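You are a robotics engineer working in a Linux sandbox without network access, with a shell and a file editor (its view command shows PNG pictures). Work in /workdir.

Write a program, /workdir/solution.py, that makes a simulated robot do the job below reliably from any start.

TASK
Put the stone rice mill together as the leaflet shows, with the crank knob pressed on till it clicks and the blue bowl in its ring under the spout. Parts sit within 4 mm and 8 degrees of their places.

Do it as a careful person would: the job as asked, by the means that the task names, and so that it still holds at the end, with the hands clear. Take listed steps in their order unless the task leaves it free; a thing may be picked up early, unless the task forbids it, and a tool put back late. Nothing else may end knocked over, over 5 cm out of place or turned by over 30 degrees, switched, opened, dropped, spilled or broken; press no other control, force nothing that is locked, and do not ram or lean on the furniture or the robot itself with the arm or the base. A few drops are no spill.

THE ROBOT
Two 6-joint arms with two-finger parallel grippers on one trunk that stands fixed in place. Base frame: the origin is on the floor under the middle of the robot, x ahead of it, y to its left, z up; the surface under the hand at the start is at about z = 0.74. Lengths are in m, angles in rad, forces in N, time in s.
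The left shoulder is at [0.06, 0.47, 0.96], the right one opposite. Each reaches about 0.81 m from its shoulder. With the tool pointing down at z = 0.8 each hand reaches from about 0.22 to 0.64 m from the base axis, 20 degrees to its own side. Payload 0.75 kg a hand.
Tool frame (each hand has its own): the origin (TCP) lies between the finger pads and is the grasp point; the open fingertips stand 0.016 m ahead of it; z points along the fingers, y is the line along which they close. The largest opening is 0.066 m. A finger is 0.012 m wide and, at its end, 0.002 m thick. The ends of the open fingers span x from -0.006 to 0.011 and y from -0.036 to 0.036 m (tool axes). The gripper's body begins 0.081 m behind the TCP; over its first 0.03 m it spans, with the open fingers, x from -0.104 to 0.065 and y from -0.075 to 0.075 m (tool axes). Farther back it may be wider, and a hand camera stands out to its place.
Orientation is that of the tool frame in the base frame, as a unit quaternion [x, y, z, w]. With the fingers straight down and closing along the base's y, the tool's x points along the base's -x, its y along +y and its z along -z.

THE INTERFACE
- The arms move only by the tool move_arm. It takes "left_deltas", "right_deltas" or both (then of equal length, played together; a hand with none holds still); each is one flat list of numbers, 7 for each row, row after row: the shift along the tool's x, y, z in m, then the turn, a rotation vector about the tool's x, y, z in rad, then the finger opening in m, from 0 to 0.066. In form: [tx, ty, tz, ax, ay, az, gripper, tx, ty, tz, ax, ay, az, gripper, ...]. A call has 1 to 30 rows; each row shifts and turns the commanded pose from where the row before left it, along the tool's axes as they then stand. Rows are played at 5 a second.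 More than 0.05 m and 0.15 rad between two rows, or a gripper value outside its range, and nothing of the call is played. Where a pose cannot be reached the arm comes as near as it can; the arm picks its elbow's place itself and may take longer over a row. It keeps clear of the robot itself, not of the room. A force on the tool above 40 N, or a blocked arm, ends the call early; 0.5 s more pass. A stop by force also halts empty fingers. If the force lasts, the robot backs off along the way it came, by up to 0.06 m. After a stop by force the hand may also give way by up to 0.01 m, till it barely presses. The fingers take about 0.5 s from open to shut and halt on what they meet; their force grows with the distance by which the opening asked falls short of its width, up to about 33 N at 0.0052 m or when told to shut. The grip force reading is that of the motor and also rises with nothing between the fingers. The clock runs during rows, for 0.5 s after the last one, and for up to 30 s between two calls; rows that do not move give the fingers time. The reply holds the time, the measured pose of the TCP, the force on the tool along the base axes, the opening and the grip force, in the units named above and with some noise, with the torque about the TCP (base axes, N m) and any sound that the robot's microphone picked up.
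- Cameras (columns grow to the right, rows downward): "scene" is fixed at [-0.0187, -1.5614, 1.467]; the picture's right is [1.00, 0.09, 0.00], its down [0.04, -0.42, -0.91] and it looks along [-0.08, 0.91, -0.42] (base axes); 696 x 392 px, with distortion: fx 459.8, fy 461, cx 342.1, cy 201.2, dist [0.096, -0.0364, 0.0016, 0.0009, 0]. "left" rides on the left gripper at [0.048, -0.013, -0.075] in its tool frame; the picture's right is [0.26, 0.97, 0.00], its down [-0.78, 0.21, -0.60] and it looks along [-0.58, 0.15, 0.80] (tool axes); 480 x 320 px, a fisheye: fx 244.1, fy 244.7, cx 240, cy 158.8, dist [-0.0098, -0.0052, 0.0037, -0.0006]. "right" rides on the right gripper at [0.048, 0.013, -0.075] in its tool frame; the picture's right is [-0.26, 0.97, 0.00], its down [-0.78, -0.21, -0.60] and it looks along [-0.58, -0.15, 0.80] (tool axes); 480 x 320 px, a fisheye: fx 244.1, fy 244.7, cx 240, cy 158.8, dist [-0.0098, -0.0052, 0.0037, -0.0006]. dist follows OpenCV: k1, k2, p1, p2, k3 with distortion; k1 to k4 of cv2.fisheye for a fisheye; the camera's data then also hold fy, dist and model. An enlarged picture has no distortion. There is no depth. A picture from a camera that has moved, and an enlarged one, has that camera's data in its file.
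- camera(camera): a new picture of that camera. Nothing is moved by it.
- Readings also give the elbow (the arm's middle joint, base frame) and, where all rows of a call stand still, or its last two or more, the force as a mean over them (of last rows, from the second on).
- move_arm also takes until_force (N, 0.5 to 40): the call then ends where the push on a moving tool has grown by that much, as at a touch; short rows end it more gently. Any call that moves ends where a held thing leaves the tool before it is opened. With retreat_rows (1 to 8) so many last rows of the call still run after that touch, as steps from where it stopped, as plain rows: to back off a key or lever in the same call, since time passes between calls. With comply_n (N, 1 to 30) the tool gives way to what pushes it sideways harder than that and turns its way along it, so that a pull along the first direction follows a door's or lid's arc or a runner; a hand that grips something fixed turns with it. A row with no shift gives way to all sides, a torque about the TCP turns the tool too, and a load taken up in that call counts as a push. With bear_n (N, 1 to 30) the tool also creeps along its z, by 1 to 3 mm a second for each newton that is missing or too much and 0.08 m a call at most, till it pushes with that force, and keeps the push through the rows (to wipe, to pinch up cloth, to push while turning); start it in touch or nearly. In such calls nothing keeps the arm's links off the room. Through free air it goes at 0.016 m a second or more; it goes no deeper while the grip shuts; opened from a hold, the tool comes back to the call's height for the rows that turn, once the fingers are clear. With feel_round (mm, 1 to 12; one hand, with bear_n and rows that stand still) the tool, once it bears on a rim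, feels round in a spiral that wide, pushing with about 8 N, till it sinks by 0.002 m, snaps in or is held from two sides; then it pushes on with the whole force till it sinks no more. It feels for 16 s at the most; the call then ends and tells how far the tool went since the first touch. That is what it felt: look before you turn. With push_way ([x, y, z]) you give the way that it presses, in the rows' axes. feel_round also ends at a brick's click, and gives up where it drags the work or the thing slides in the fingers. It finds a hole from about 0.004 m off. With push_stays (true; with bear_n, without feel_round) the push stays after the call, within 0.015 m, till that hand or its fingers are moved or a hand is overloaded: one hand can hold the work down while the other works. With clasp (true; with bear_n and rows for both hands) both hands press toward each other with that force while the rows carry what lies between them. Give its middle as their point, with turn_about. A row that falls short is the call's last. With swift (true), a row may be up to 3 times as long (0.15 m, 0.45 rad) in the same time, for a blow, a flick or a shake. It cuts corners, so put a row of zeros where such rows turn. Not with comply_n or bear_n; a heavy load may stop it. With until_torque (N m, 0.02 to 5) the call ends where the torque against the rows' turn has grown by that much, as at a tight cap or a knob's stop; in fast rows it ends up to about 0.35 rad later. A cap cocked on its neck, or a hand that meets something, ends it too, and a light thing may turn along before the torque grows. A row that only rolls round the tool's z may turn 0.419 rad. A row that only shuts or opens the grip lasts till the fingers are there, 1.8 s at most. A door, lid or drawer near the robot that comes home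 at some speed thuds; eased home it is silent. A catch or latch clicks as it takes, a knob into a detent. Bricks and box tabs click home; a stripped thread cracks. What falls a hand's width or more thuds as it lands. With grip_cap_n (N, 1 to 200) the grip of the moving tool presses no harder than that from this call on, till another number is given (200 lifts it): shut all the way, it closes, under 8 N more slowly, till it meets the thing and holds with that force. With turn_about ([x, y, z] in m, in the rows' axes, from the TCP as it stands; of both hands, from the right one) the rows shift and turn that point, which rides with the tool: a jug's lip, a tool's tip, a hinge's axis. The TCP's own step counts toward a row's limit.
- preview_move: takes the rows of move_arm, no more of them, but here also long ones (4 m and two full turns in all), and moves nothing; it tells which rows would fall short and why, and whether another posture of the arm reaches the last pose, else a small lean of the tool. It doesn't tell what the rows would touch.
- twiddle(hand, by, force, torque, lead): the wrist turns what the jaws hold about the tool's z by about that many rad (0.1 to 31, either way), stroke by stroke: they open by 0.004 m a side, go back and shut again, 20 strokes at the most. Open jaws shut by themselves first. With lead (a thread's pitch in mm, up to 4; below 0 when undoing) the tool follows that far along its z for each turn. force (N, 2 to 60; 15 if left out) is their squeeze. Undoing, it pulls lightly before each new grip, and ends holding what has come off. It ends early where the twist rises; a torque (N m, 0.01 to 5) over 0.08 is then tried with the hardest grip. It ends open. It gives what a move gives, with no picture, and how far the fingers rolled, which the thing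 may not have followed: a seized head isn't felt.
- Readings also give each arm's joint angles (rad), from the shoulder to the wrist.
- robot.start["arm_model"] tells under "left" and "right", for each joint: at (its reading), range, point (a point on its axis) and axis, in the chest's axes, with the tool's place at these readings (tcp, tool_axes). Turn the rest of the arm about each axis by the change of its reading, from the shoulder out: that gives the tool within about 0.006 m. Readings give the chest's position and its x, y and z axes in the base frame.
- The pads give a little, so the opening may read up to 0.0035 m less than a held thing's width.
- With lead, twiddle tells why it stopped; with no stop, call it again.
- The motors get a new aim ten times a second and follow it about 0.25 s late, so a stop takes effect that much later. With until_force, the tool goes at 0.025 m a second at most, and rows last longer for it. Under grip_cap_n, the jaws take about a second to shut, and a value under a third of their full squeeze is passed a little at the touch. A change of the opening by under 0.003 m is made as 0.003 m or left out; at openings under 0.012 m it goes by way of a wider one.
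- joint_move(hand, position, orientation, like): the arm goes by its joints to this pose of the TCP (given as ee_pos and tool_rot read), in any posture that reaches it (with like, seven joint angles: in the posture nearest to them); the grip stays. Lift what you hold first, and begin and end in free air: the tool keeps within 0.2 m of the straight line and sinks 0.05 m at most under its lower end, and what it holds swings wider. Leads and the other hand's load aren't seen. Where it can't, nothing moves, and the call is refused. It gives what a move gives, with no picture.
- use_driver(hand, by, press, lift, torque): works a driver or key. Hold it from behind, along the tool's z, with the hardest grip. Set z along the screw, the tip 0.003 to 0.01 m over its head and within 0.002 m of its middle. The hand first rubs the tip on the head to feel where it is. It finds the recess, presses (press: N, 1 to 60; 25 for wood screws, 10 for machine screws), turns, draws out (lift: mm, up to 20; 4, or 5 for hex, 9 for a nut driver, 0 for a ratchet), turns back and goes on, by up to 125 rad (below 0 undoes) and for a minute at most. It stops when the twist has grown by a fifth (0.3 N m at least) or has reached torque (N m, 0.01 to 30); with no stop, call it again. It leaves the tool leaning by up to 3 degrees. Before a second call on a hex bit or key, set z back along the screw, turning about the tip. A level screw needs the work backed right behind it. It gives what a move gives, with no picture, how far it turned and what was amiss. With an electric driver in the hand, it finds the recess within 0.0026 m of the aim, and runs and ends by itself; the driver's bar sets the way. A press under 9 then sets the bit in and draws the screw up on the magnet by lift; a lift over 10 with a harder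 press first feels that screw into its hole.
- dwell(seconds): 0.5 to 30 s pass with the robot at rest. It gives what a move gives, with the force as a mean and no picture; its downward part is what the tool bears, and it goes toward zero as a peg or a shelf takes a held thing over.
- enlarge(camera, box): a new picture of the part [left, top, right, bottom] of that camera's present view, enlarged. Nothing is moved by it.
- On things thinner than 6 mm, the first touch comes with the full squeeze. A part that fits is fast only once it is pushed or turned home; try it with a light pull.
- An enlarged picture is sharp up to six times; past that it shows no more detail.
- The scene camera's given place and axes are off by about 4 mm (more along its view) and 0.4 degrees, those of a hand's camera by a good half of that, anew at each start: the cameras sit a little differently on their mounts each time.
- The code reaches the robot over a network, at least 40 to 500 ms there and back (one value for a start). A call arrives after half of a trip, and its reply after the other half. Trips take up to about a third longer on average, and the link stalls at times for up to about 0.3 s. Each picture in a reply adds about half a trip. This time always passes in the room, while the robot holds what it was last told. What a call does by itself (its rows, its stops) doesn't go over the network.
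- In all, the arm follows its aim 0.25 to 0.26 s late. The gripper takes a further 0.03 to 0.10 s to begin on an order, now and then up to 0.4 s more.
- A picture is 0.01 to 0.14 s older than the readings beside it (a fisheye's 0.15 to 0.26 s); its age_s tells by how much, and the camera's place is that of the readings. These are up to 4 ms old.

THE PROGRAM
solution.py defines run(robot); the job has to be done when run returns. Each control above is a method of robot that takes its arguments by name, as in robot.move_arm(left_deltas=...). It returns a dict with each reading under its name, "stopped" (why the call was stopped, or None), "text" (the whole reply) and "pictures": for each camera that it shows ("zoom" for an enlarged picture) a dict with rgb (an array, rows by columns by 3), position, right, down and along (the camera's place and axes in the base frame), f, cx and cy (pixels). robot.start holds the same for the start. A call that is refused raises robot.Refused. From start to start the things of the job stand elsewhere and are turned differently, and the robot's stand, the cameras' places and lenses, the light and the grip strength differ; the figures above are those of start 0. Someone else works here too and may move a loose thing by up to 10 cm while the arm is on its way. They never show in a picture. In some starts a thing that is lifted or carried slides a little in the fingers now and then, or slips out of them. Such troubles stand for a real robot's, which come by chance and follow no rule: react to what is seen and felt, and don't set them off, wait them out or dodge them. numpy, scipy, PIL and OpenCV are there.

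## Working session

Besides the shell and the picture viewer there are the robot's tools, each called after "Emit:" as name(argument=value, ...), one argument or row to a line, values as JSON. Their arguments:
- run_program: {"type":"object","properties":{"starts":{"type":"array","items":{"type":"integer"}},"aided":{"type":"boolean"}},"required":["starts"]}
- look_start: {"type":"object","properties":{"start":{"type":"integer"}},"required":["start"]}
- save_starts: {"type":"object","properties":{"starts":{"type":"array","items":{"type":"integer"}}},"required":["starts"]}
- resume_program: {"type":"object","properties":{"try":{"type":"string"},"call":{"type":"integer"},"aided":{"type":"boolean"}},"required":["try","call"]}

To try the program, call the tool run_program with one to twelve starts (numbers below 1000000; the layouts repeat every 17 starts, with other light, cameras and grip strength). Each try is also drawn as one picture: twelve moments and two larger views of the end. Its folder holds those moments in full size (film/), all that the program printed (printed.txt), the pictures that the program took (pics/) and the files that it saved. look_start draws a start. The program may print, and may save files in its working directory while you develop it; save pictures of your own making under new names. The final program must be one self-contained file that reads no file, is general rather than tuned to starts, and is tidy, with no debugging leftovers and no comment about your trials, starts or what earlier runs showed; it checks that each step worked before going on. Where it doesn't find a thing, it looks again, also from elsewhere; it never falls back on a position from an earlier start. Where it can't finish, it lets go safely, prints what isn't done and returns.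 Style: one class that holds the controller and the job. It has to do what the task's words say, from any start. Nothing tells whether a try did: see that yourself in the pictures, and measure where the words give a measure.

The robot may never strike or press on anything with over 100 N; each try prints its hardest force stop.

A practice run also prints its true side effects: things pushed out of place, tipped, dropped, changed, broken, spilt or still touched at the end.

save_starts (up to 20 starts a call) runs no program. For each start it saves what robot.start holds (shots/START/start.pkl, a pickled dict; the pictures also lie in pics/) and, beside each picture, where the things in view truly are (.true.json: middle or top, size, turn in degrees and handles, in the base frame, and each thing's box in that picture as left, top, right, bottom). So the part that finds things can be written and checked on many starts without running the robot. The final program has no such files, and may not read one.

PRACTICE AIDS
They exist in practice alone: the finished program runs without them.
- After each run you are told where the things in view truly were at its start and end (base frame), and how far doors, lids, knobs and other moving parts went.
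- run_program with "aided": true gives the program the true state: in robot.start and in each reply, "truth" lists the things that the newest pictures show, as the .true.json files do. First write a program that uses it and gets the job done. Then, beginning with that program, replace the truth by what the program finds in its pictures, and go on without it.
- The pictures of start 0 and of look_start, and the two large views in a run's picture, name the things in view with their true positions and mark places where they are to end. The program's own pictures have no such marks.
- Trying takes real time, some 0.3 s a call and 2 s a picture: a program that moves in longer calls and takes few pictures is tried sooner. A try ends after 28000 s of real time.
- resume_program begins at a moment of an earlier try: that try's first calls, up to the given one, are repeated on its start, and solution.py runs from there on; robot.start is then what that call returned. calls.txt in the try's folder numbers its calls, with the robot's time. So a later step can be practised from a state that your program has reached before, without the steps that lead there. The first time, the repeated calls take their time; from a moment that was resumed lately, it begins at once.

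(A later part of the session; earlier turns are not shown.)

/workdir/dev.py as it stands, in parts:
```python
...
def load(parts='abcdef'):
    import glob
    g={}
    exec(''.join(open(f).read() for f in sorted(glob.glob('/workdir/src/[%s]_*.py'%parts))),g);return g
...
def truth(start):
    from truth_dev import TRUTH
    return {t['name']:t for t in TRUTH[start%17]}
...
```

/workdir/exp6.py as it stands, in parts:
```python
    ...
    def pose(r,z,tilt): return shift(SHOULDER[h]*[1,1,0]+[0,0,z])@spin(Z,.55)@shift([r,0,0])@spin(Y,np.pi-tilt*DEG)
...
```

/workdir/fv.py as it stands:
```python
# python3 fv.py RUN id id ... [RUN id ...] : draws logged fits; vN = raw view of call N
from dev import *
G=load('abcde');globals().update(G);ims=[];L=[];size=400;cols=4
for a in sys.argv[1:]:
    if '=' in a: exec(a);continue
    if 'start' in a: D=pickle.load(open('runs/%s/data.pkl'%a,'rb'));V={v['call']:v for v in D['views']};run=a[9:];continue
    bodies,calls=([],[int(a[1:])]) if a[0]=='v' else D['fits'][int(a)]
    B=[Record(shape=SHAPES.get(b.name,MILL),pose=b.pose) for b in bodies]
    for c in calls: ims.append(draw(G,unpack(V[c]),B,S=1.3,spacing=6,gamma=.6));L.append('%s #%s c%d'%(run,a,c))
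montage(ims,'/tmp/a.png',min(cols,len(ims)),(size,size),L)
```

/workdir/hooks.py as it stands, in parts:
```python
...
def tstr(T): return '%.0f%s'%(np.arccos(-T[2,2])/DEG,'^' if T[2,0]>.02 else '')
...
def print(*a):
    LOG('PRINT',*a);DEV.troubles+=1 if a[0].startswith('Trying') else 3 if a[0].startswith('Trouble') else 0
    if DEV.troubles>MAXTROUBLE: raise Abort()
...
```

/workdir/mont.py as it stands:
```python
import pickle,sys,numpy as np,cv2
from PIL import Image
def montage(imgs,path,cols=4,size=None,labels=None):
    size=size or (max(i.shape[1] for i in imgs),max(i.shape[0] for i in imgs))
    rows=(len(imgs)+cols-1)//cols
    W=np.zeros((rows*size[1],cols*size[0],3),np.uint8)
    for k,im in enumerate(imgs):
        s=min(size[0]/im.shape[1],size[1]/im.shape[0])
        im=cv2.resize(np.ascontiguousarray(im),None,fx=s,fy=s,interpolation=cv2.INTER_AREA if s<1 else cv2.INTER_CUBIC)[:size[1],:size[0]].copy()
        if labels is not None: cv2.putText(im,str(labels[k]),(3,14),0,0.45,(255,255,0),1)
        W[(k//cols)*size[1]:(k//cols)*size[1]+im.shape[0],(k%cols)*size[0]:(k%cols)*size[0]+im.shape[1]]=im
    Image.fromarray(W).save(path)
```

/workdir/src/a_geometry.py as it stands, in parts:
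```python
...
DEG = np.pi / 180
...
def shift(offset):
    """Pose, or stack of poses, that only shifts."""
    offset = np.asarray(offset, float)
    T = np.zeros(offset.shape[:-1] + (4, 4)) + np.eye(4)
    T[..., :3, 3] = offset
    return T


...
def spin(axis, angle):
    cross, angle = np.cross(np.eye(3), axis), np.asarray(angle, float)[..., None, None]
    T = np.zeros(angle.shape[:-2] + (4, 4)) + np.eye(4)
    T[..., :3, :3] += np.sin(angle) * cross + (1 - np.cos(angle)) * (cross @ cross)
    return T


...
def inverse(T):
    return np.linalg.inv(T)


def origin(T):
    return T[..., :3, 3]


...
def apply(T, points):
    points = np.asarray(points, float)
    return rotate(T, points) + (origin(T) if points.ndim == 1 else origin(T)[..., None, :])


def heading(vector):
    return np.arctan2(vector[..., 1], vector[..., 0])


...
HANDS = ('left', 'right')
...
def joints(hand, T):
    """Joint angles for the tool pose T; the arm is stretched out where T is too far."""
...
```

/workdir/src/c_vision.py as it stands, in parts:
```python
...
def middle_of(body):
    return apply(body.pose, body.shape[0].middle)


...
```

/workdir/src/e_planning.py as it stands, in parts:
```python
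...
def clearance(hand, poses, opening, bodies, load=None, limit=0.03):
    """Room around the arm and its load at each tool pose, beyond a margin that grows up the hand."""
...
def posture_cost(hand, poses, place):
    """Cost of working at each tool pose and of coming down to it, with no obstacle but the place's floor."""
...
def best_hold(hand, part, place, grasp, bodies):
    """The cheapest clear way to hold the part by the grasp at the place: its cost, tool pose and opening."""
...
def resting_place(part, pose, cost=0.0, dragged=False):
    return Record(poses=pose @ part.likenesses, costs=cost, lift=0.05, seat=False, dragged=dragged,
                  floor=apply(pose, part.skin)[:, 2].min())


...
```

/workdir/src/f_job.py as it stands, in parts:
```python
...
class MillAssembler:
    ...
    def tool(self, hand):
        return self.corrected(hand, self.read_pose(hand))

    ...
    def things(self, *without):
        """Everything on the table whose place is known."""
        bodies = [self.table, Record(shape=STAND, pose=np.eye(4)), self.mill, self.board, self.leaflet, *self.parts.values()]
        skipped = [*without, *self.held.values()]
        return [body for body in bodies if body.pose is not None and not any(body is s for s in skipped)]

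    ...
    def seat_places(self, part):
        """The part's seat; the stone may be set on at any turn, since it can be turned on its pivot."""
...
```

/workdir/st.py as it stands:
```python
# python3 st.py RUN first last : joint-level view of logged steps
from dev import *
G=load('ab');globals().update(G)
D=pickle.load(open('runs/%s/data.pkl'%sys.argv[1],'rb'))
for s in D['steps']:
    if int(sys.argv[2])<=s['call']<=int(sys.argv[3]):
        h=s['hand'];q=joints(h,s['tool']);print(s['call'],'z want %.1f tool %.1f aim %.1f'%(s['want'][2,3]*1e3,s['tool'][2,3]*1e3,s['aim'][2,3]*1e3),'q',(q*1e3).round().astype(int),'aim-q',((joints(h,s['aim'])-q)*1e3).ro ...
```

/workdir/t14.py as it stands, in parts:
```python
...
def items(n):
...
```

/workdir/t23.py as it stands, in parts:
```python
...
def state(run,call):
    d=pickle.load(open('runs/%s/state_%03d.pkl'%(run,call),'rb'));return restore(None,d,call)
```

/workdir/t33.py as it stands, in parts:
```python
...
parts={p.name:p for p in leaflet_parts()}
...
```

View /workdir/runs/054_start249/film.png

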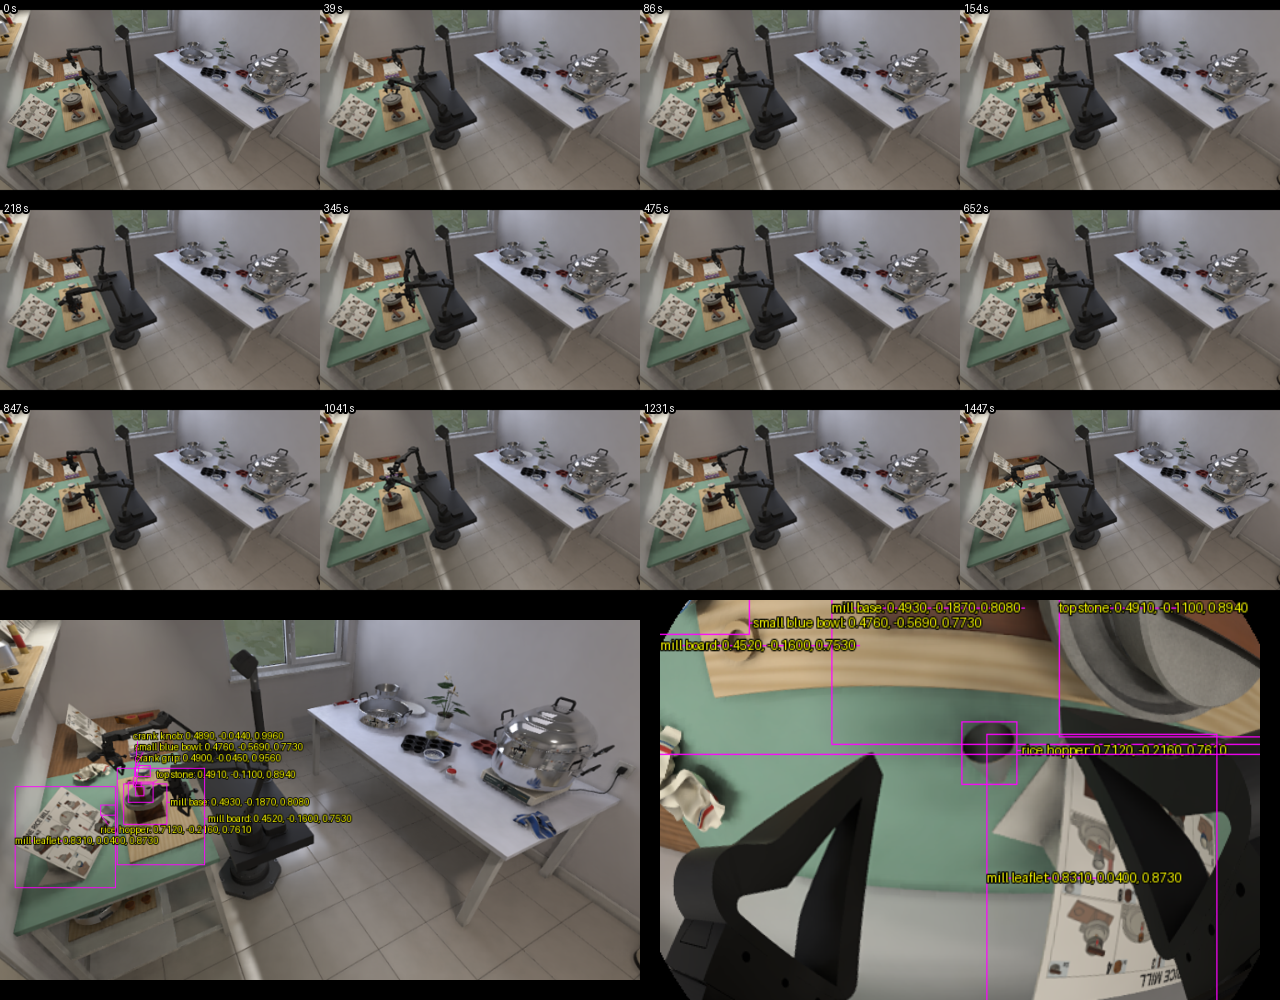

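View /tmp/a.png

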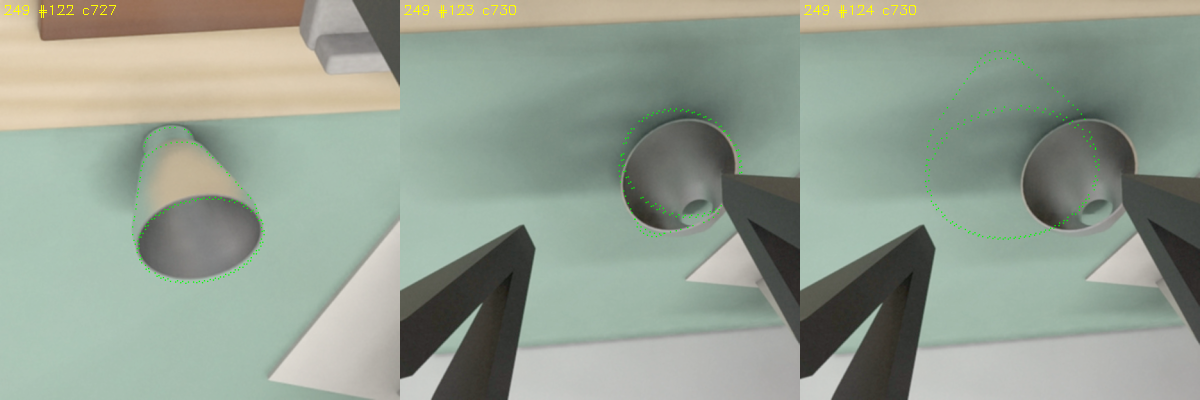

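```bash
cd /workdir && cat src/b_shapes.py | sed -n '110,233p'; cat t23.py; cat dev.py
```

```text
        if near.any():
            t[near] = np.minimum(t[near], solid_hit(solid, starts[near], ways[near]))
    return t


def distance(bodies, points, limit):
    """Distance of each point from the nearest of the bodies, up to the limit."""
    flat = points.reshape(-1, 3)
    least = np.full(len(flat), limit)
    for body in bodies:
        local = apply(inverse(body.pose), flat)
        for solid in body.shape:
            offset = local - solid.middle
            near = np.flatnonzero(np.einsum('ij,ij->i', offset, offset) < (solid.radius + limit) ** 2)
            if len(near):
                least[near] = np.minimum(least[near], solid_distance(solid, local[near]))
    return least.reshape(points.shape[:-1])


def skin(shape, step):
    """Points spread over the surface of a shape."""
    points = []
    for solid in shape:
        if not solid.round:
            points += [np.linspace(a, b, int(norm(b - a) / step) + 2) for a, b, _, _ in solid.edges]
            for a, b, c in solid.faces:
                shares = grid(*(np.linspace(0, 1, int(norm(end - a) / step) + 2) for end in (b, c)))
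                points.append(a + shares[shares.sum(1) <= 1] @ [b - a, c - a])
            continue
        for corner, side in zip(solid.corners, solid.sides):
            for r, z in corner + np.arange(0, 1, step / norm(side))[:, None] * side:
                angle = np.linspace(0, 2 * np.pi, max(8, int(2 * np.pi * r / step)), endpoint=False)
                points.append(solid.at + np.c_[r * np.cos(angle), r * np.sin(angle), z + 0 * angle])
    points = np.concatenate(points)
    return points[np.unique((points / step).round(), axis=0, return_index=True)[1]]


# The mill's frame lies on the board under the pivot, with x toward the spout.
BASIN = lathe([(0, 71), (91, 71), (100, 79), (100, 111.5), (91, 111.5), (88, 98), (64, 98), (64, 112),
               (9.25, 112), (8.25, 111), (8.25, 88), (0, 88)])
MILL = [BASIN, block((-105, 220), (-75, 75), (0, 11)),
        lathe([(31, 11), (34, 11), (34, 15.5), (31, 15.5)], x=170),
        block((96, 137), (-22, 22), (84, 95)), block((96, 135), (13, 22), (95, 108)),
        block((96, 135), (-22, -13), (95, 108)),
        block((45, 66), (-68, 68), (11, 71)), block((-66, -45), (-68, 68), (11, 71))]
# The board's frame lies in the middle of its top, with x toward the end that has the three holders.
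HOLDERS = [lathe([(bore, 0), (radius, 0), (radius, height), (bore, height)], x, y)
           for x, y, bore, radius, height in ((350, 110, 13.5, 24, 12), (360, 0, 6.5, 17, 14), (270, -110, 9.2, 19, 12))]
BOARD = [block((-420, 420), (-180, 180), (-12, 0)), *HOLDERS]
BOARD_WITH_MARGIN = [block((-423, 423), (-183, 183), (-12, 0)), *HOLDERS]
LEAFLET = [hull([(x, y, z) for x in (-520, 70) for y, z in ((215, -12), (450, -12), (330, 280), (450, 280))])]
GRIPPER_BODY = [block((-20, 26), (-74, 74), (-105, -78)), block((-106, -35), (-25, 25), (-135, -88)),
                block((26, 65), (-28, 28), (-95, -70)), block((-35, 35), (-32, 32), (-160, -105))]
STAND = [block((-300, 215), (-620, 620), (600, 772)), block((-300, -60), (-120, 120), (765, 1700))] + [
    lathe([(0, 765), (100, 765), (100, 870), (55, 870), (55, 1000), (0, 1000)], 60, y) for y in (-470, 470)]

# Each part's frame lies in the middle of its underside, with z up as it sits in the mill.
SHAPES = {
    'peg': [lathe([(0, 0), (6.4, 0), (8, 1.6), (8, 44.4), (6.4, 46), (0, 46)])],
    'bush': [lathe([(9.3, 0), (12.85, 0), (12.85, 15.8), (11.8, 18), (9.3, 18), (8.35, 16.8), (8.35, 1.2)])],
    'stone': [lathe([(0, 18), (13, 18), (13, 0), (64, 0), (64, 38), (0, 38)]),
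              hull([(x, side * y, z) for x, y in ((-50, 13), (95, 13), (99, 7)) for side in (1, -1) for z in (38, 60)]),
              lathe([(0, 60), (6.35, 60), (6.35, 60.05), (0, 60.05)], x=83),
              lathe([(0, 38), (13, 38), (13, 38.05), (0, 38.05)], y=38)],
    'pin': [lathe([(0, 0), (4.8, 0), (6, 1.2), (6, 22), (11.9, 22), (11.9, 27), (5.9, 27), (5.9, 91), (0, 91)])],
    'grip': [lathe([(7.35, 0), (13.4, 0), (13.4, 55), (7.35, 55), (6.6, 54), (6.6, 1)])],
    'knob': [lathe([(0, 10), (6.25, 10), (6.25, 0), (13.5, 0), (13.5, 16), (9, 21), (0, 21)])],
    'hopper': [lathe([(11.4, 0), (12.6, 0), (12.6, 16), (17.1, 16), (29, 55.5), (29, 66), (28, 66), (28, 55.5), (11.4, 16)])],
    'bowl': [lathe([(0, 0), (25.5, 0), (31, 7), (36.3, 14), (41, 23), (43, 33), (45.1, 42.5), (42.4, 42.5), (40.2, 33),
                    (38.1, 23), (33, 15), (27, 9), (20, 6), (0, 5)])],
}


def resting_pose(shape, tilt):
    """Pose of a shape that rests on z = 0 with its axis tilted, its middle over the origin."""
    r, z = shape[0].corners.T
    middle = apply(spin(Y, tilt), shape[0].middle)
    return shift([-middle[0], 0, -(z * np.cos(tilt) - r * np.sin(tilt)).min()]) @ spin(Y, tilt)


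def holds(point, width, depths=(0, 6, 11), leans=(0,)):
    """Ways to hold a part at a point (mm): from both sides, at any tilt about the closing line, deep or shallow."""
    side, tilt, depth, lean = grid([1, -1] if any(point[:2]) else [1], np.arange(-175, 181, 5) * DEG, depths, leans).T
    x, y, z = np.array(point) * MM
    anchor = shift(np.c_[x + 0 * side, y * side, z + 0 * side]) @ spin(X, -lean * DEG * side)
    facing = spin(Z, np.pi * (side < 0) * (y == 0))
    return Record(poses=anchor @ facing @ spin(Y, np.pi - tilt) @ shift(-2 * MM * X - np.outer(depth, Z) * MM),
                  costs=0.04 * (depth - depths[0]), width=width * MM)


def new_part(name, colours, tilts, grasps, parent, mouth, depth, either_way_up=False, weight=0.0, has_play=False,
             mirrors=False, lead_ins=((0, 0, 0),)):
    """A part, with the colours that mark it, the tilts at which it can rest and the ways to hold it.

    It goes into or onto its parent at the mouth, a point in the parent's frame, by the depth (mm). It comes down
    beside the mouth by a lead-in if something is overhead. A weight (N) is given where it bends the arm. A part
    that mirrors its surroundings need not show its own colour.
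    """
    shape = SHAPES[name]
    turns = spin(Z, np.arange(0, 360, 15 if len(shape) == 1 else 360) * DEG)
    flipped = twist(np.r_[np.pi * Y, 0, 0, 0], shape[0].middle) @ turns
    look_alikes = [turns[0], flipped[0]] if name in ('bush', 'knob') else [turns[0]]  # from afar
    return Record(name=name, shape=shape, colours=colours, grasps=grasps, either_way_up=either_way_up, weight=weight,
                  parent=parent, mouth=np.array(mouth) * MM, depth=depth * MM, lead_ins=np.array(lead_ins) * MM,
                  has_play=has_play, mirrors=mirrors, round=len(shape) == 1,
                  rests=[resting_pose(shape, tilt * DEG) for tilt in tilts],
                  likenesses=np.concatenate([turns, flipped]) if either_way_up else turns, look_alikes=look_alikes,
                  radius=max(norm(solid.middle - shape[0].middle) + solid.radius for solid in shape),
                  skin=skin(shape, shape[0].radius / 5), pose=None, score=0.0, in_hand=None, seated=False)


def leaflet_parts():
    """The loose parts in the order of the leaflet."""
    return [new_part('peg', ['rosewood'], [0, 90], holds((0, 0, 38), 16, (0, 3, 6, 11)), 'mill', (0, 0, 112), 24, True),
            new_part('bush', ['bronze'], [0, 90, 180], holds((0, 0, 11), 25.7, (3, 6, 9, 13)), 'peg', (0, 0, 46), 22),
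            new_part('stone', ['rosewood', 'grey'], [0], holds((3, 0, 54), 26, (3, 6, 9)), 'mill', (0, 0, 130), 18,
                     weight=12.5),
            new_part('pin', ['bamboo'], [0, 95.4], holds((0, 0, 50), 11.8), 'stone', (83, 0, 60), 20),
            new_part('grip', ['red'], [0, 90], holds((0, 0, 36), 26.8), 'pin', (0, 0, 91), 64, True),
            new_part('knob', ['rosewood'], [0, 90, 180], holds((0, 0, 9), 27, (4, 7, 10)), 'pin', (0, 0, 91), 7),
            new_part('hopper', ['grey'], [0, 73.5, 180], holds((0, 0, 61), 57, (-4, 0, 5)), 'stone', (0, 38, 38), 14,
                     mirrors=True),
            new_part('bowl', ['grey', 'blue'], [0], holds((0, 42.3, 36), 3, (6, 9), (12, 20)), 'mill', (170, 0, 15.5), 4,
                     has_play=True, lead_ins=((25, 0, 0), (12, 48, 0), (12, -48, 0), (-10, 72, 0), (-10, -72, 0)))]
from dev import *
import glob
G={};src=''.join(open(f).read() for f in sorted(glob.glob('/workdir/src/*.py')))+open('/workdir/hooks.py').read().replace("open('log.txt','w')","sys.stdout");G['sys']=sys;exec(src,G);globals().update(G);del print;np.set_printoptions(precision=3)
def state(run,call):
    d=pickle.load(open('runs/%s/state_%03d.pkl'%(run,call),'rb'));return restore(None,d,call)
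import sys,pickle,numpy as np,cv2
sys.path.insert(0,'/workdir')
from mont import montage
np.set_printoptions(precision=2,suppress=True,linewidth=170)
def load(parts='abcdef'):
    import glob
    g={}
    exec(''.join(open(f).read() for f in sorted(glob.glob('/workdir/src/[%s]_*.py'%parts))),g);return g
def draw(g,view,bodies,S=1.0,others=(),gamma=0.75,cols=((0,255,0),(255,0,255),(0,255,255),(255,255,0)),spacing=5):
    img=np.clip(255*(np.clip(view.image-12,0,255)/255.)**gamma,0,255).astype(np.uint8)
    img=cv2.resize(img,None,fx=S,fy=S,interpolation=cv2.INTER_CUBIC)
    for k,b in enumerate(bodies):
        P,_=g['outline'](b,view,[o for o in (*bodies,*others) if o is not b],spacing)
        for p in g['project'](view,P):
            x,y=int(round((p[0]+.5)*S-.5)),int(round((p[1]+.5)*S-.5))
            if 0<=x<img.shape[1]-1 and 0<=y<img.shape[0]-1: img[y:y+(2 if S>1.2 else 1),x:x+(2 if S>1.2 else 1)]=cols[k%len(cols)]
    return img
def unpack(d):
    from types import SimpleNamespace as NS
    v=NS(**d);v.image=cv2.imdecode(d['image'],1).astype(np.float32)+12;v.directions={};v.colours=None;return v
def datasets():
    import glob
    return {int(p.split('start')[1].split('/')[0]):p for p in sorted(glob.glob('/workdir/runs/00[89]_*/data.pkl'))}
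def truth(start):
    from truth_dev import TRUTH
    return {t['name']:t for t in TRUTH[start%17]}
def shape_fit(G,make,par,items,fixed=(),rounds=((5,1.5),(4,1),(3,.7),(3,.6)),sig=(0.15,0.5),psig=2.0,keep=None):
    """items: (view, pose, others); make(par)->shape. every item's pose gives by sig (deg, mm)."""
    from types import SimpleNamespace as NS
    par=dict(par);keys=[k for k in par if k not in fixed];n=len(keys);P0=[T for _,T,_ in items];xp=np.zeros((len(items),6));g=NS(**G)
    pr=np.diag(1/np.r_[[sig[0]*g.DEG]*3,[sig[1]*g.MM]*3]**2)
    def raw(p,v,T,step):
        pcs=[pc for s in make(p) for pc in g.solid_rim(s,g.apply(g.inverse(T),g.origin(v.pose)),step)];P,Tn,N=(g.rotate(T,np.concatenate(c)) for c in zip(*pcs));return P+g.origin(T),Tn,N
    for L,s in rounds:
        data=[]
        for (v,T0,oth),x in zip(items,xp):
            c=g.apply(T0,make(par)[0].middle);T=g.twist(x,c)@T0;step=5.013*g.pixel_size(v,c);P,Tn,N=raw(par,v,T,step);ok=g.in_picture(v,g.project(v,P));eye=g.origin(v.pose)
            for b in(NS(shape=make(par),pose=T),*oth,*v.blockers): Q=P+3e-4*N;ok&=g.hit(b,Q,eye-Q)>1
            if keep: ok&=keep(g.apply(g.inverse(T),P))
            if ok.sum()<3: data.append(None);continue
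            uv=g.project(v,P[ok]);nr=g.unit(g.project(v,P[ok]+1e-4*Tn[ok])-uv)[:,::-1]*[1,-1];Js=np.zeros((ok.sum(),n))
            for j,k in enumerate(keys):
                for d in(1e-4,-1e-4):
                    P2=raw({**par,k:par[k]+d},v,T,step)[0]
                    if len(P2)==len(P): Js[:,j]=((g.project(v,P2[ok])-uv)*nr).sum(1)/d;break
            Js[abs(Js)>50]=0
            Jp=np.stack([((g.project(v,g.apply(g.twist(np.eye(6)[k]*1e-5,c),P[ok]))-uv)*nr).sum(1)/1e-5 for k in range(6)],1)
            data.append((Js,Jp,*g.nearby_edges(v,uv,nr,L)))
        xs=np.zeros(n);dp=0*xp
        for it in range(10):
            S=np.eye(n)/psig**2;gg=np.zeros(n);K=[];ws=[]
            for d,x,x0 in zip(data,dp,xp):
                if d is None: K.append(None);continue
                Js,Jp,off,st=d;l=np.minimum(st/.08,1)**2*np.exp(-.5*((off-(Js@xs+Jp@x)[:,None])/s)**2);t=l.sum(1)+1e-9;y=(l*off).sum(1)/t;w=t/(t+.08);ws.append(w.mean());w=w/(2*s)**2
                Hi=np.linalg.inv(Jp.T@(Jp*w[:,None])+pr);C=Js.T@(Jp*w[:,None]);gp=Jp.T@(w*y)-pr@x0;S+=Js.T@(Js*w[:,None])-C@Hi@C.T;gg+=Js.T@(w*y)-C@Hi@gp;K.append((Hi,C,gp))
            xs=np.linalg.solve(S,gg);dp=np.array([np.zeros(6) if k is None else k[0]@(k[2]-k[1].T@xs) for k in K])
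        for j,k in enumerate(keys): par[k]+=xs[j]
        xp=xp+dp
    print('fit',round(np.mean(ws),2),' '.join('%s=%.2f(%.2f)'%(k,par[k],s) for k,s in zip(keys,np.sqrt(np.diag(np.linalg.inv(S))))))
    return par,[g.twist(x,g.apply(T0,make(par)[0].middle))@T0 for x,T0 in zip(xp,P0)]
```

```bash
cd /workdir && export OMP_NUM_THREADS=1 && cat > t56.py <<'E'
from t23 import *
m=state('054_start249',847);p=m.parts['hopper']
print(p.pose, apply(inverse(m.board.pose),middle_of(p)), origin(m.board.pose),heading(m.board.pose[:3,0])/DEG)
pl=resting_place(p,p.pose);bodies=m.things(p)
for hand in HANDS:
    for k,g in enumerate(p.grasps.poses):
        c,cr=posture_cost(hand,pl.poses@g,pl)
        if np.isfinite(c).any():
            i=np.argmin(c+cr);T=pl.poses[i]@g
            h=best_hold(hand,p,pl,g,bodies)
            way=shift(np.outer([0,.012,.03],Z))@T
            print(hand,k,'%.2f %.2f'%(c[i],cr[i]),tstr(T),'cant %.2f'%T[2,1],'hold %.2f'%h.cost,[round(1e3*clearance(hand,way,0.066,[b],limit=.02).min(),1) for b in (m.table,m.mill,m.leaflet,m.board,p)],joints(hand,T).round(2))
E
python3 t56.py | head -70; sed -n 1,166p src/a_geometry.py | grep -n -E 'JOINT_|def |SHOULDER|HAND_LENGTH' | head -60
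```

```text
[[-0.268  0.369 -0.89   0.74 ]
 [-0.107 -0.929 -0.353 -0.209]
 [-0.957  0.     0.289  0.749]
 [ 0.     0.     0.     1.   ]] [0.062 0.258 0.008] [ 0.451 -0.164  0.75 ] -88.87049302059187
right 78 0.97 0.00 28 cant -0.00 hold inf [np.float64(7.6), np.float64(14.7), np.float64(-17.4), np.float64(16.7), np.float64(3.3)] [ 0.36  1.11  0.79  0.01  0.74 -0.02]
right 79 0.89 0.00 28 cant -0.00 hold inf [np.float64(11.2), np.float64(13.4), np.float64(-16.1), np.float64(19.3), np.float64(3.6)] [ 0.36  1.1   0.82  0.01  0.74 -0.02]
right 80 0.79 0.00 28 cant -0.00 hold inf [np.float64(15.6), np.float64(11.8), np.float64(-12.4), np.float64(19.4), np.float64(3.7)] [ 0.36  1.08  0.84  0.01  0.73 -0.02]
right 81 0.76 0.00 33 cant -0.00 hold inf [np.float64(8.1), np.float64(11.0), np.float64(-14.2), np.float64(15.2), np.float64(3.3)] [ 0.36  1.06  0.94  0.01  0.57 -0.02]
right 82 0.72 0.00 33 cant -0.00 hold inf [np.float64(11.5), np.float64(9.6), np.float64(-11.6), np.float64(18.5), np.float64(3.6)] [ 0.36  1.04  0.96  0.02  0.56 -0.03]
right 83 0.66 0.00 33 cant -0.00 hold inf [np.float64(15.7), np.float64(7.8), np.float64(-7.7), np.float64(17.9), np.float64(3.7)] [ 0.36  1.02  0.98  0.02  0.56 -0.03]
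right 84 0.80 0.00 38 cant -0.00 hold inf [np.float64(8.8), np.float64(7.8), np.float64(-15.2), np.float64(13.9), np.float64(3.3)] [ 0.36  1.02  1.05  0.02  0.4  -0.03]
right 85 0.75 0.00 38 cant -0.00 hold inf [np.float64(11.9), np.float64(6.2), np.float64(-11.9), np.float64(16.7), np.float64(3.6)] [ 0.36  1.01  1.07  0.02  0.4  -0.03]
right 86 0.76 0.00 38 cant -0.00 hold inf [np.float64(15.9), np.float64(4.4), np.float64(-7.8), np.float64(16.6), np.float64(3.7)] [ 0.36  0.99  1.1   0.02  0.39 -0.03]
right 87 1.86 0.00 45 cant 0.25 hold inf [np.float64(1.4), np.float64(15.0), np.float64(-14.6), np.float64(9.0), np.float64(-0.2)] [ 0.31  1.    1.14  0.65  0.29 -0.45]
right 88 1.88 0.00 45 cant 0.25 hold inf [np.float64(4.3), np.float64(13.8), np.float64(-11.3), np.float64(11.8), np.float64(0.5)] [ 0.31  0.99  1.16  0.66  0.29 -0.46]
right 89 1.90 0.00 45 cant 0.25 hold inf [np.float64(7.8), np.float64(12.4), np.float64(-7.2), np.float64(15.4), np.float64(1.0)] [ 0.31  0.97  1.19  0.68  0.28 -0.48]
right 123 2.57 0.00 45^ cant -0.25 hold inf [np.float64(1.4), np.float64(-11.0), np.float64(-14.6), np.float64(-8.3), np.float64(-0.2)] [0.32 1.   1.16 0.68 0.28 2.67]
right 124 2.58 0.00 45^ cant -0.25 hold inf [np.float64(4.3), np.float64(-9.2), np.float64(-11.3), np.float64(-5.4), np.float64(0.5)] [0.31 0.99 1.18 0.69 0.27 2.65]
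right 125 2.60 0.00 45^ cant -0.25 hold inf [np.float64(7.8), np.float64(-12.8), np.float64(-7.2), np.float64(-1.9), np.float64(1.0)] [0.31 0.97 1.21 0.71 0.27 2.63]
26:def norm(v):
30:def unit(v):
34:def wrap(angle):
38:def shift(offset):
46:def turn(vector):
54:def spin(axis, angle):
61:def twist(motion, pivot):
66:def gap(start, end):
71:def inverse(T):
75:def origin(T):
79:def rotation_vector(T):
83:def rotate(T, vectors):
87:def apply(T, points):
92:def heading(vector):
96:def angle_between(a, b):
100:def turn_onto(a, b):
105:def changed(record, **fields):
109:def grid(*axes):
113:def span(reach, step):
121:SHOULDER = {'left': np.array([0.06, 0.47, 0.96]), 'right': np.array([0.06, -0.47, 0.96])}
122:UPPER_ARM, FOREARM, HAND_LENGTH = np.array([0.0595, 0.0, 0.3]), 0.3, 0.1998
124:JOINT_LOW = np.array([-2.5, -1.7, 0.45, -2.2, 0.25, -2.85])
125:JOINT_HIGH = np.array([2.5, 1.15, 2.9, 2.2, 2.05, 2.85])
129:def other(hand):
133:def arm_frames(hand, q):
135:    elbow = shift(SHOULDER[hand]) @ spin(Z, q[..., 0]) @ spin(Y, q[..., 1]) @ shift(UPPER_ARM)
137:    tool = wrist @ spin(Z, q[..., 3]) @ spin(Y, q[..., 4]) @ spin(Z, q[..., 5]) @ shift(HAND_LENGTH * Z)
141:def forward(hand, q):
145:def joints(hand, T):
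147:    wrist = origin(T) - HAND_LENGTH * T[..., :3, 2] - SHOULDER[hand]
158:def jacobian(hand, q, point=np.zeros(3)):
164:def joint_room(q):
166:    return np.minimum(q - JOINT_LOW, JOINT_HIGH - q).min(-1)
```

```bash
cd /workdir && export OMP_NUM_THREADS=1 && cat > t57.py <<'E'
from dev import *
G=load('ab');globals().update(G)
for s in range(17):
    t=truth(s);b=t['mill board'];B=shift([*b['centre'][:2],.752])@spin(Z,b['yaw']*DEG);l=t.get('mill leaflet');h=t['rice hopper']
    print(s,np.round(b['centre'],3),round(b['yaw']),'| leaf',(apply(inverse(B),np.array(l['centre']))*1e3).round(),round(l['yaw']-b['yaw']),l.get('size'),round(l.get('tilt',0)),'| hop',(apply(inverse(B),np.array(h['centre']))*1e3).round(),round(h['tilt']))
print(sorted(truth(0)))
print(truth(0)['mill leaflet'])
E
python3 t57.py
```

```text
Traceback (most recent call last):
  File "/workdir/t57.py", line 5, in <module>
    print(s,np.round(b['centre'],3),round(b['yaw']),'| leaf',(apply(inverse(B),np.array(l['centre']))*1e3).round(),round(l['yaw']-b['yaw']),l.get('size'),round(l.get('tilt',0)),'| hop',(apply(inverse(B),np.array(h['centre']))*1e3).round(),round(h['tilt']))
                                                                                        ~^^^^^^^^^^
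TypeError: 'NoneType' object is not subscriptable
```

```bash
cd /workdir && export OMP_NUM_THREADS=1 && cat > t57.py <<'E'
from dev import *
import json,glob
G=load('ab');globals().update(G)
for s in range(17):
    t=truth(s);b=t['mill board'];B=shift([*b['centre'][:2],.752])@spin(Z,b['yaw']*DEG);l=t.get('mill leaflet');h=t['rice hopper']
    print(s,np.round(b['centre'],3),round(b['yaw']),'| hop',(apply(inverse(B),np.array(h['centre']))*1e3).round(),round(h['tilt']),end='')
    print('| leaf',*(((apply(inverse(B),np.array(l['centre']))*1e3).round(),round(l['yaw']-b['yaw']),l.get('size'),round(l.get('tilt',0))) if l else ()))
print(sorted(truth(0)))
print(truth(0).get('mill leaflet'))
print(glob.glob('shots/0/*')+glob.glob('shots/0/*/*'))
E
python3 t57.py
```

```text
0 [ 0.44 -0.07  0.75] -89 | hop [306.  70.  33.] 0| leaf
1 [ 0.45 -0.07  0.75] -91 | hop [251. 161.  33.] 0| leaf
2 [0.55 0.08 0.75] -90 | hop [258. 147.  33.] 0| leaf
3 [ 0.49 -0.06  0.75] -92 | hop [280.  93.  33.] 0| leaf
4 [0.45 0.1  0.75] -91 | hop [339. 213.   9.] 73| leaf
5 [ 0.5  -0.    0.75] -89 | hop [365.  54.  33.] 0| leaf
6 [0.49 0.08 0.75] -89 | hop [267. 195.  21.] 0| leaf
7 [0.55 0.04 0.75] -93 | hop [290. 130.  33.] 0| leaf
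8 [ 0.5  -0.12  0.75] -90 | hop [362. 144.  33.] 0| leaf
9 [0.48 0.18 0.75] -89 | hop [325. 143.  33.] 0| leaf
10 [ 0.45 -0.07  0.75] -90 | hop [355. 212.   9.] 74| leaf
11 [ 0.45 -0.16  0.75] -88 | hop [122. 202.  21.] 0| leaf
12 [ 0.5  -0.08  0.75] -90 | hop [264. 173.  33.] 0| leaf
13 [0.5  0.03 0.75] -90 | hop [332. 200.  21.] 0| leaf
14 [0.55 0.03 0.75] -90 | hop [318. 178.  33.] 0| leaf
15 [0.46 0.25 0.75] -89 | hop [244. 118.  33.] 0| leaf
16 [ 0.51 -0.05  0.75] -89 | hop [251. 205.  21.] 0| leaf
['bronze bush', 'crank grip', 'crank knob', 'crank pin', 'mill base', 'mill board', 'pivot peg', 'rice hopper', 'small blue bowl', 'top stone']
None
['shots/0/start.pkl', 'shots/0/pics', 'shots/0/pics/000_scene.png', 'shots/0/pics/000_left.json', 'shots/0/pics/000_left.png', 'shots/0/pics/000_scene.json', 'shots/0/pics/000_scene.true.json', 'shots/0/pics/000_right.true.json', 'shots/0/pics/000_right.png', 'shots/0/pics/000_left.true.json', 'shots/0/pics/000_right.json']
```

```bash
cd /workdir && export OMP_NUM_THREADS=1 && cat > t57.py <<'E'
from dev import *
import json,glob
G=load('ab');globals().update(G)
for s in range(17):
    t=truth(s);b=t['mill board'];B=shift([*b['centre'][:2],.752])@spin(Z,b['yaw']*DEG)
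    L=[]
    for f in glob.glob('shots/%d/pics/*.true.json'%s):
        d=json.load(open(f));d=d if isinstance(d,list) else d.get('things',d)
        L+=[x for x in d if 'leaflet' in x['name']]
    if L: l=L[0];print(s,(apply(inverse(B),np.array(l.get('centre',l.get('middle'))))*1e3).round(),{k:v for k,v in l.items() if k not in('name','box')})
    else: print(s,'none')
E
python3 t57.py; ls shots
```

```text
0 none
1 none
2 none
3 none
4 none
5 none
6 none
7 none
8 none
9 none
10 none
11 none
12 none
13 none
14 none
15 none
16 none
0
1
10
11
12
13
14
15
16
2
3
4
5
6
7
8
9
```

```bash
cd /workdir && sed -n '/PLAN bowl/,$p' runs/054_start247/log.txt | grep -v -E 'review#|identify#' | cut -c1-210 | head -120
```

```text
PLAN bowl left cost 4.4 37 seat t=875 cpu 6.1
  refresh#99 bowl 1.00 [ 317.5 -112.7  771.1] t0 y-75 cpu 0.3
    s679 err [  2.7  -1.  -24.9] [-0.3 -1.1  0.3] aim [ 7.5 -2.  11.9] F [-16.  -2.   4.]
    s680 err [ -2.2  -0.9 -21.2] [ 0.1  0.5 -0.2] aim [ 4.5 -2.3  6.5] F [-1. -0.  4.]
    s681 err [ -2.2  -0.8 -14.6] [-0.   0.4 -0.3] aim [ 3.  -2.8  5. ] F [4. 2. 4.]
    s682 err [-0.7  0.5 -9.2] [0.  0.5 0.3] aim [ 3.  -2.1  5.6] F [1. 0. 4.]
    s683 err [ 1.6 -0.3 -4.5] [ 0.1 -0.6 -0.4] aim [ 4.8 -2.6  8.1] F [-10.  -1.   3.]
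    s684 err [ 1.2  0.  -2.3] [-0.1 -0.4  0.2] aim [ 5.5 -2.4  8.8] F [-8. -0.  5.]
    s685 err [1.9 0.3 0.3] [-0.1 -0.6  0.1] aim [ 7.1 -2.1 10. ] F [-14.  -1.   5.]
  approached c685 [ 1.2 -1.5  0.3]
  fingers 686 0.0 -> 2.4  33N
    rose 28 of 30
 insert 687 37 [-0.35  1.13  0.67 -0.41  0.81  0.35]
  carried c689 [ 5.9 -5.6  8.8] [-0.22  0.92  0.97 -0.5   0.82  0.54]
  watch 2 0.37
  load#100 c693 bowl 0.84 slid [-1.7  0.6  3.2] [ 1.  -5.2 -0.4] tilt 4.0 | tgt 0.76/642 [ 0.2  1.2 -0.2] rel [-11.2  75.4  25.1] cpu 0.4
    s694 err [ 0.8  1.2 -8.7] [ 1.   2.2 -2.6] aim [ 6.5 -1.5 13.1] F [-21.  -2.   1.]
    s695 err [-1.4 -1.9 -7.1] [ 0.2  1.2 -4.2] aim [ 5.1 -3.5 12.8] F [-22.  -3.   1.]
    s696 err [-0.6 -0.1 -5.8] [ 0.1  0.7 -4.2] aim [ 4.8 -3.  12.6] F [-18.  -1.   1.]
    s697 err [ 0.3 -0.2 -4. ] [-0.   0.3 -4.7] aim [ 5.5 -3.1 12.9] F [-24.  -1.   1.]
    s698 err [ 0.4 -0.5 -2.4] [-0.1  0.  -4.7] aim [ 5.5 -3.5 12.9] F [-21.  -2.   1.]
    s699 err [ 0.7 -0.3 -1.7] [-0.1  0.  -4.7] aim [ 6.1 -3.6 12.1] F [-15.  -1.   2.]
    s700 err [-0.1  0.6  0.7] [ 0.2 -0.1 -4.8] aim [ 5.7 -3.1 13.2] F [-22.  -2.   2.]
  approached c700 [0.1 0.6 0.7]
    s701 err [ 32.5 -54.5   0.4] [-0.   0.3 -1.8] aim [ 6.2 -2.8 13.4] F [-23.  -4.   1.]
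    s702 err [ 28.4 -45.8  -0.7] [ 0.1 -0.2 -0.4] aim [ 5.8 -1.9 12.6] F [-24.  -4.   1.]
    s703 err [ 23.4 -38.9   1.3] [ 0.   0.2 -0.1] aim [ 5.9 -2.4 14.2] F [-26.  -4.   1.]
    s704 err [ 18.4 -30.2  -0.3] [-0.1  0.1  0.1] aim [ 5.2 -1.4 13.5] F [-26.  -3.  -0.]
    s705 err [ 14.2 -22.5   0.1] [0.3 0.1 0. ] aim [ 5.4 -1.6 14. ] F [-27.  -2.   0.]
    s706 err [  9.6 -15.   -0.4] [0.1 0.1 0. ] aim [ 5.2 -1.7 13.6] F [-27.  -3.   0.]
    s707 err [  6.4 -10.   -0.2] [-0.   0.1 -0.1] aim [ 5.1 -2.  13.5] F [-27.  -3.   0.]
    s708 err [ 3.7 -8.9 -5.6] [-0.2 -0.1 -0.4] aim [ 4.  -3.5  7.8] F [-32.  -4.   4.]
    s709 err [ 2.4 -8.1 -8.9] [-0.5  0.6  0.4] aim [ 3.2 -4.8  0.2] F [-36.  -3.   6.]
  STOP stopped in row 1 (left hand): the force on the tool passed its limit at 40 N (the readings are from after the stop); the commanded pose is now the measured one
  RAISE play the left arm was stopped: stopped in row 1 (left hand): the force on the tool passed its limit at 40 N (the readings are from after the stop); the commanded pose is now the measured one
  load#101 c711 bowl 0.74 slid [-5.3  2.4  6.7] [-3.9 -8.8  1.8] tilt 11.5 cpu 0.2
PRINT Trying again: the left arm was stopped: stopped in row 1 (left hand): the force on the tool passed its limit at 40 N (the readings are from after the stop); the commanded pose is now the measured one.
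  STOP stopped in row 4 (left hand): the force on the tool passed its limit at 40 N (the readings are from after the stop); the commanded pose is now the measured one
  RAISE play the left arm was stopped: stopped in row 4 (left hand): the force on the tool passed its limit at 40 N (the readings are from after the stop); the commanded pose is now the measured one
  load#102 c713 bowl 0.78 slid [-1.2 -0.8 -4. ] [ 2.4 -1.  -1. ] tilt 10.0 cpu 0.2
PRINT Trying again: the left arm was stopped: stopped in row 4 (left hand): the force on the tool passed its limit at 40 N (the readings are from after the stop); the commanded pose is now the measured one.
  STOP stopped in row 4 (left hand): the force on the tool passed its limit at 40 N (the readings are from after the stop); the commanded pose is now the measured one
  RAISE play the left arm was stopped: stopped in row 4 (left hand): the force on the tool passed its limit at 40 N (the readings are from after the stop); the commanded pose is now the measured one
  load#103 c715 bowl 0.77 slid [0.1 0.5 0.6] [-0.7  0.   0.3] tilt 10.1 cpu 0.1
PRINT Trying again: the left arm was stopped: stopped in row 4 (left hand): the force on the tool passed its limit at 40 N (the readings are from after the stop); the commanded pose is now the measured one.
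    rose 1 of 0
 insert 716 37 [-0.35  1.13  0.67 -0.41  0.81  0.35]
  RAISE travel the left arm has no clear way
  load#104 c717 bowl 0.78 slid [-0.   0.8  0.5] [-0.8  0.3  0.3] tilt 9.8 cpu 0.1
PRINT Trying again: the left arm has no clear way.
  STOP stopped in row 2 (left hand): the force on the tool passed its limit at 40 N (the readings are from after the stop); the commanded pose is now the measured one
  RAISE play the left arm was stopped: stopped in row 2 (left hand): the force on the tool passed its limit at 40 N (the readings are from after the stop); the commanded pose is now the measured one
PRINT Trouble: the left arm was stopped: stopped in row 2 (left hand): the force on the tool passed its limit at 40 N (the readings are from after the stop); the commanded pose is now the measured one.
orce on the tool passed its limit at 40 N (the readings are from after the stop); the commanded pose is now the measured one

During handling of the above exception, another exception occurred:

Traceback (most recent call last):
  File "solution.py", line 2043, in run
    try: m.run()
         ~~~~~^^
  File "solution.py", line 1905, in run
    while steps and self.persist(steps[0][1]):
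                    ~~~~~~~~~~~~^^^^^^^^^^^^^
  File "solution.py", line 1887, in persist
    print(f'Trouble: {trouble}.')
    ~~~~~^^^^^^^^^^^^^^^^^^^^^^^^
  File "solution.py", line 2021, in print
    if DEV.troubles>MAXTROUBLE: raise Abort()
                                ^^^^^^^^^^^^^
<run_path>.Abort

SNAP 718 end
```

```bash
cd /workdir && export OMP_NUM_THREADS=1 && python3 st.py 054_start247 703 711; python3 -c "
import pickle
d=pickle.load(open('shots/0/start.pkl','rb'))
for j in d['arm_model']['left']['joints'] if 'joints' in d['arm_model']['left'] else d['arm_model']['left']: print(j)
" | cut -c1-200; python3 fv.py size=400 cols=4 054_start247 100 101 102; grep -A25 'PLAN bowl' runs/053_start247/log.txt 2>/dev/null | head -3; cat runs/053_start247/printed.txt
```

```text
703 z want 827.7 tool 826.4 aim 840.6 q [-287 1055  713 -363  937  361] aim-q [ -4  -5 -29  -2   7  -4]
704 z want 827.7 tool 828.0 aim 841.5 q [-303 1083  652 -346  964  331] aim-q [ -2  -6 -25  -3   5  -4]
705 z want 827.7 tool 827.4 aim 841.4 q [-315 1111  600 -340  985  306] aim-q [ -4  -4 -33   5  10  -9]
706 z want 827.7 tool 828.0 aim 841.6 q [-329 1142  534 -323 1012  277] aim-q [ -4  -1 -37   7  12 -12]
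707 z want 827.7 tool 827.9 aim 841.4 q [-339 1169  480 -310 1034  254] aim-q [ -4   4 -47   7  18 -13]
708 z want 827.7 tool 833.5 aim 841.3 q [-343 1203  393 -292 1085  225] aim-q [ -5  -5  -8  -5 -11   3]
709 z want 827.7 tool 837.0 aim 837.2 q [-345 1199  392 -295 1081  240] aim-q [ -6   8 -11  -7 -12  -7]
at
range
point
axis
slides
tcp
tool_axes
Trouble: the left arm was stopped: stopped in row 6 (left hand): the held thing left the tool; the commanded pose is now the measured one.
Trying again: the left arm was stopped: stopped in row 12 (left hand): the force on the tool passed its limit at 40 N (the readings are from after the stop); the commanded pose is now the measured one.
The mill is put together.
```

View /workdir/runs/054_start247/film.png

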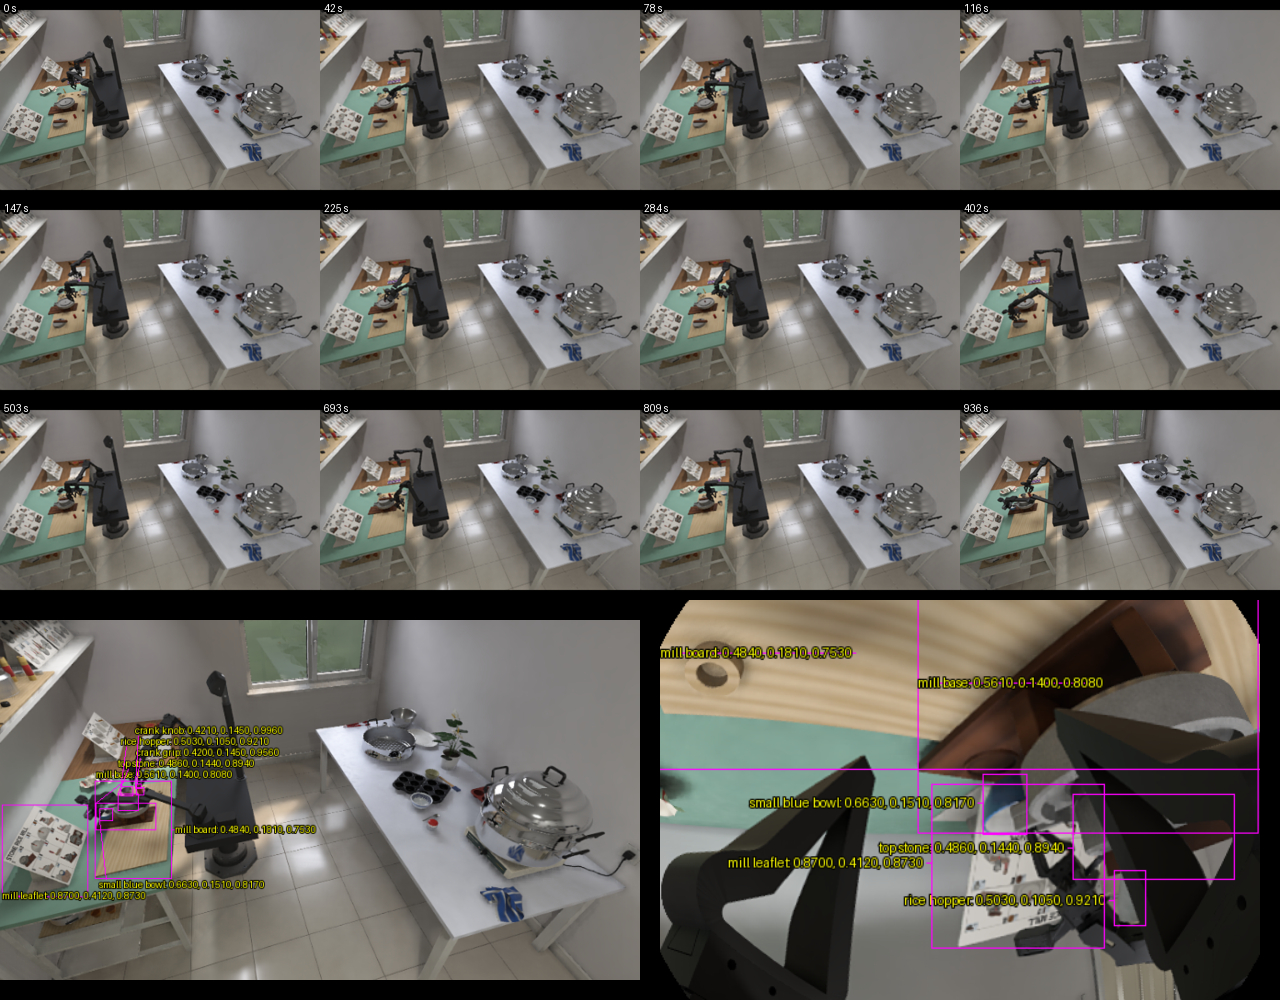

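```bash
cd /workdir && export OMP_NUM_THREADS=1 && ls runs/054_start247/state_* | tail -3 && cat > t58.py <<'E'
from t23 import *
import glob
m=state('054_start247',int(sorted(glob.glob('runs/054_start247/state_*'))[-2][-7:-4]));p=m.parts['bowl']
print(origin(m.mill.pose),heading(m.mill.pose[:3,0])/DEG)
pl=m.seat_places(p)[0];bodies=m.things(p);src=resting_place(p,p.pose)
rows=[]
for hand in HANDS:
    for k,g in enumerate(p.grasps.poses):
        h=best_hold(hand,p,pl,g,bodies)
        if h.cost<np.inf:
            t=best_hold(hand,p,src,g,bodies)
            rows.append((h.cost,hand,k,tstr(h.tool),'cant %.2f'%h.tool[2,1],joints(hand,h.tool).round(2),'take %.2f'%t.cost,round(1e3*clearance(hand,h.tool,h.opening,bodies),1),(1e3*apply(inverse(m.mill.pose),origin(h.tool))).round()))
for r in sorted(rows,key=lambda r:r[0])[:30]: print('%.2f'%r[0],*r[1:])
E
python3 t58.py
```

```text
runs/054_start247/state_614.pkl
runs/054_start247/state_671.pkl
runs/054_start247/state_718.pkl
[0.503 0.147 0.752] -2.1005100302077024
2.22 left 170 37 cant -0.21 [-0.35  1.13  0.67 -0.41  0.81  0.35] take 0.75 1.2 [189.  40.  56.]
2.82 left 175 44 cant -0.34 [-0.31  1.1   0.79 -0.68  0.72  0.52] take 2.26 4.0 [189.  41.  55.]
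3.07 left 173 44 cant -0.34 [-0.31  1.11  0.77 -0.67  0.72  0.51] take 2.43 2.6 [190.  40.  53.]
```

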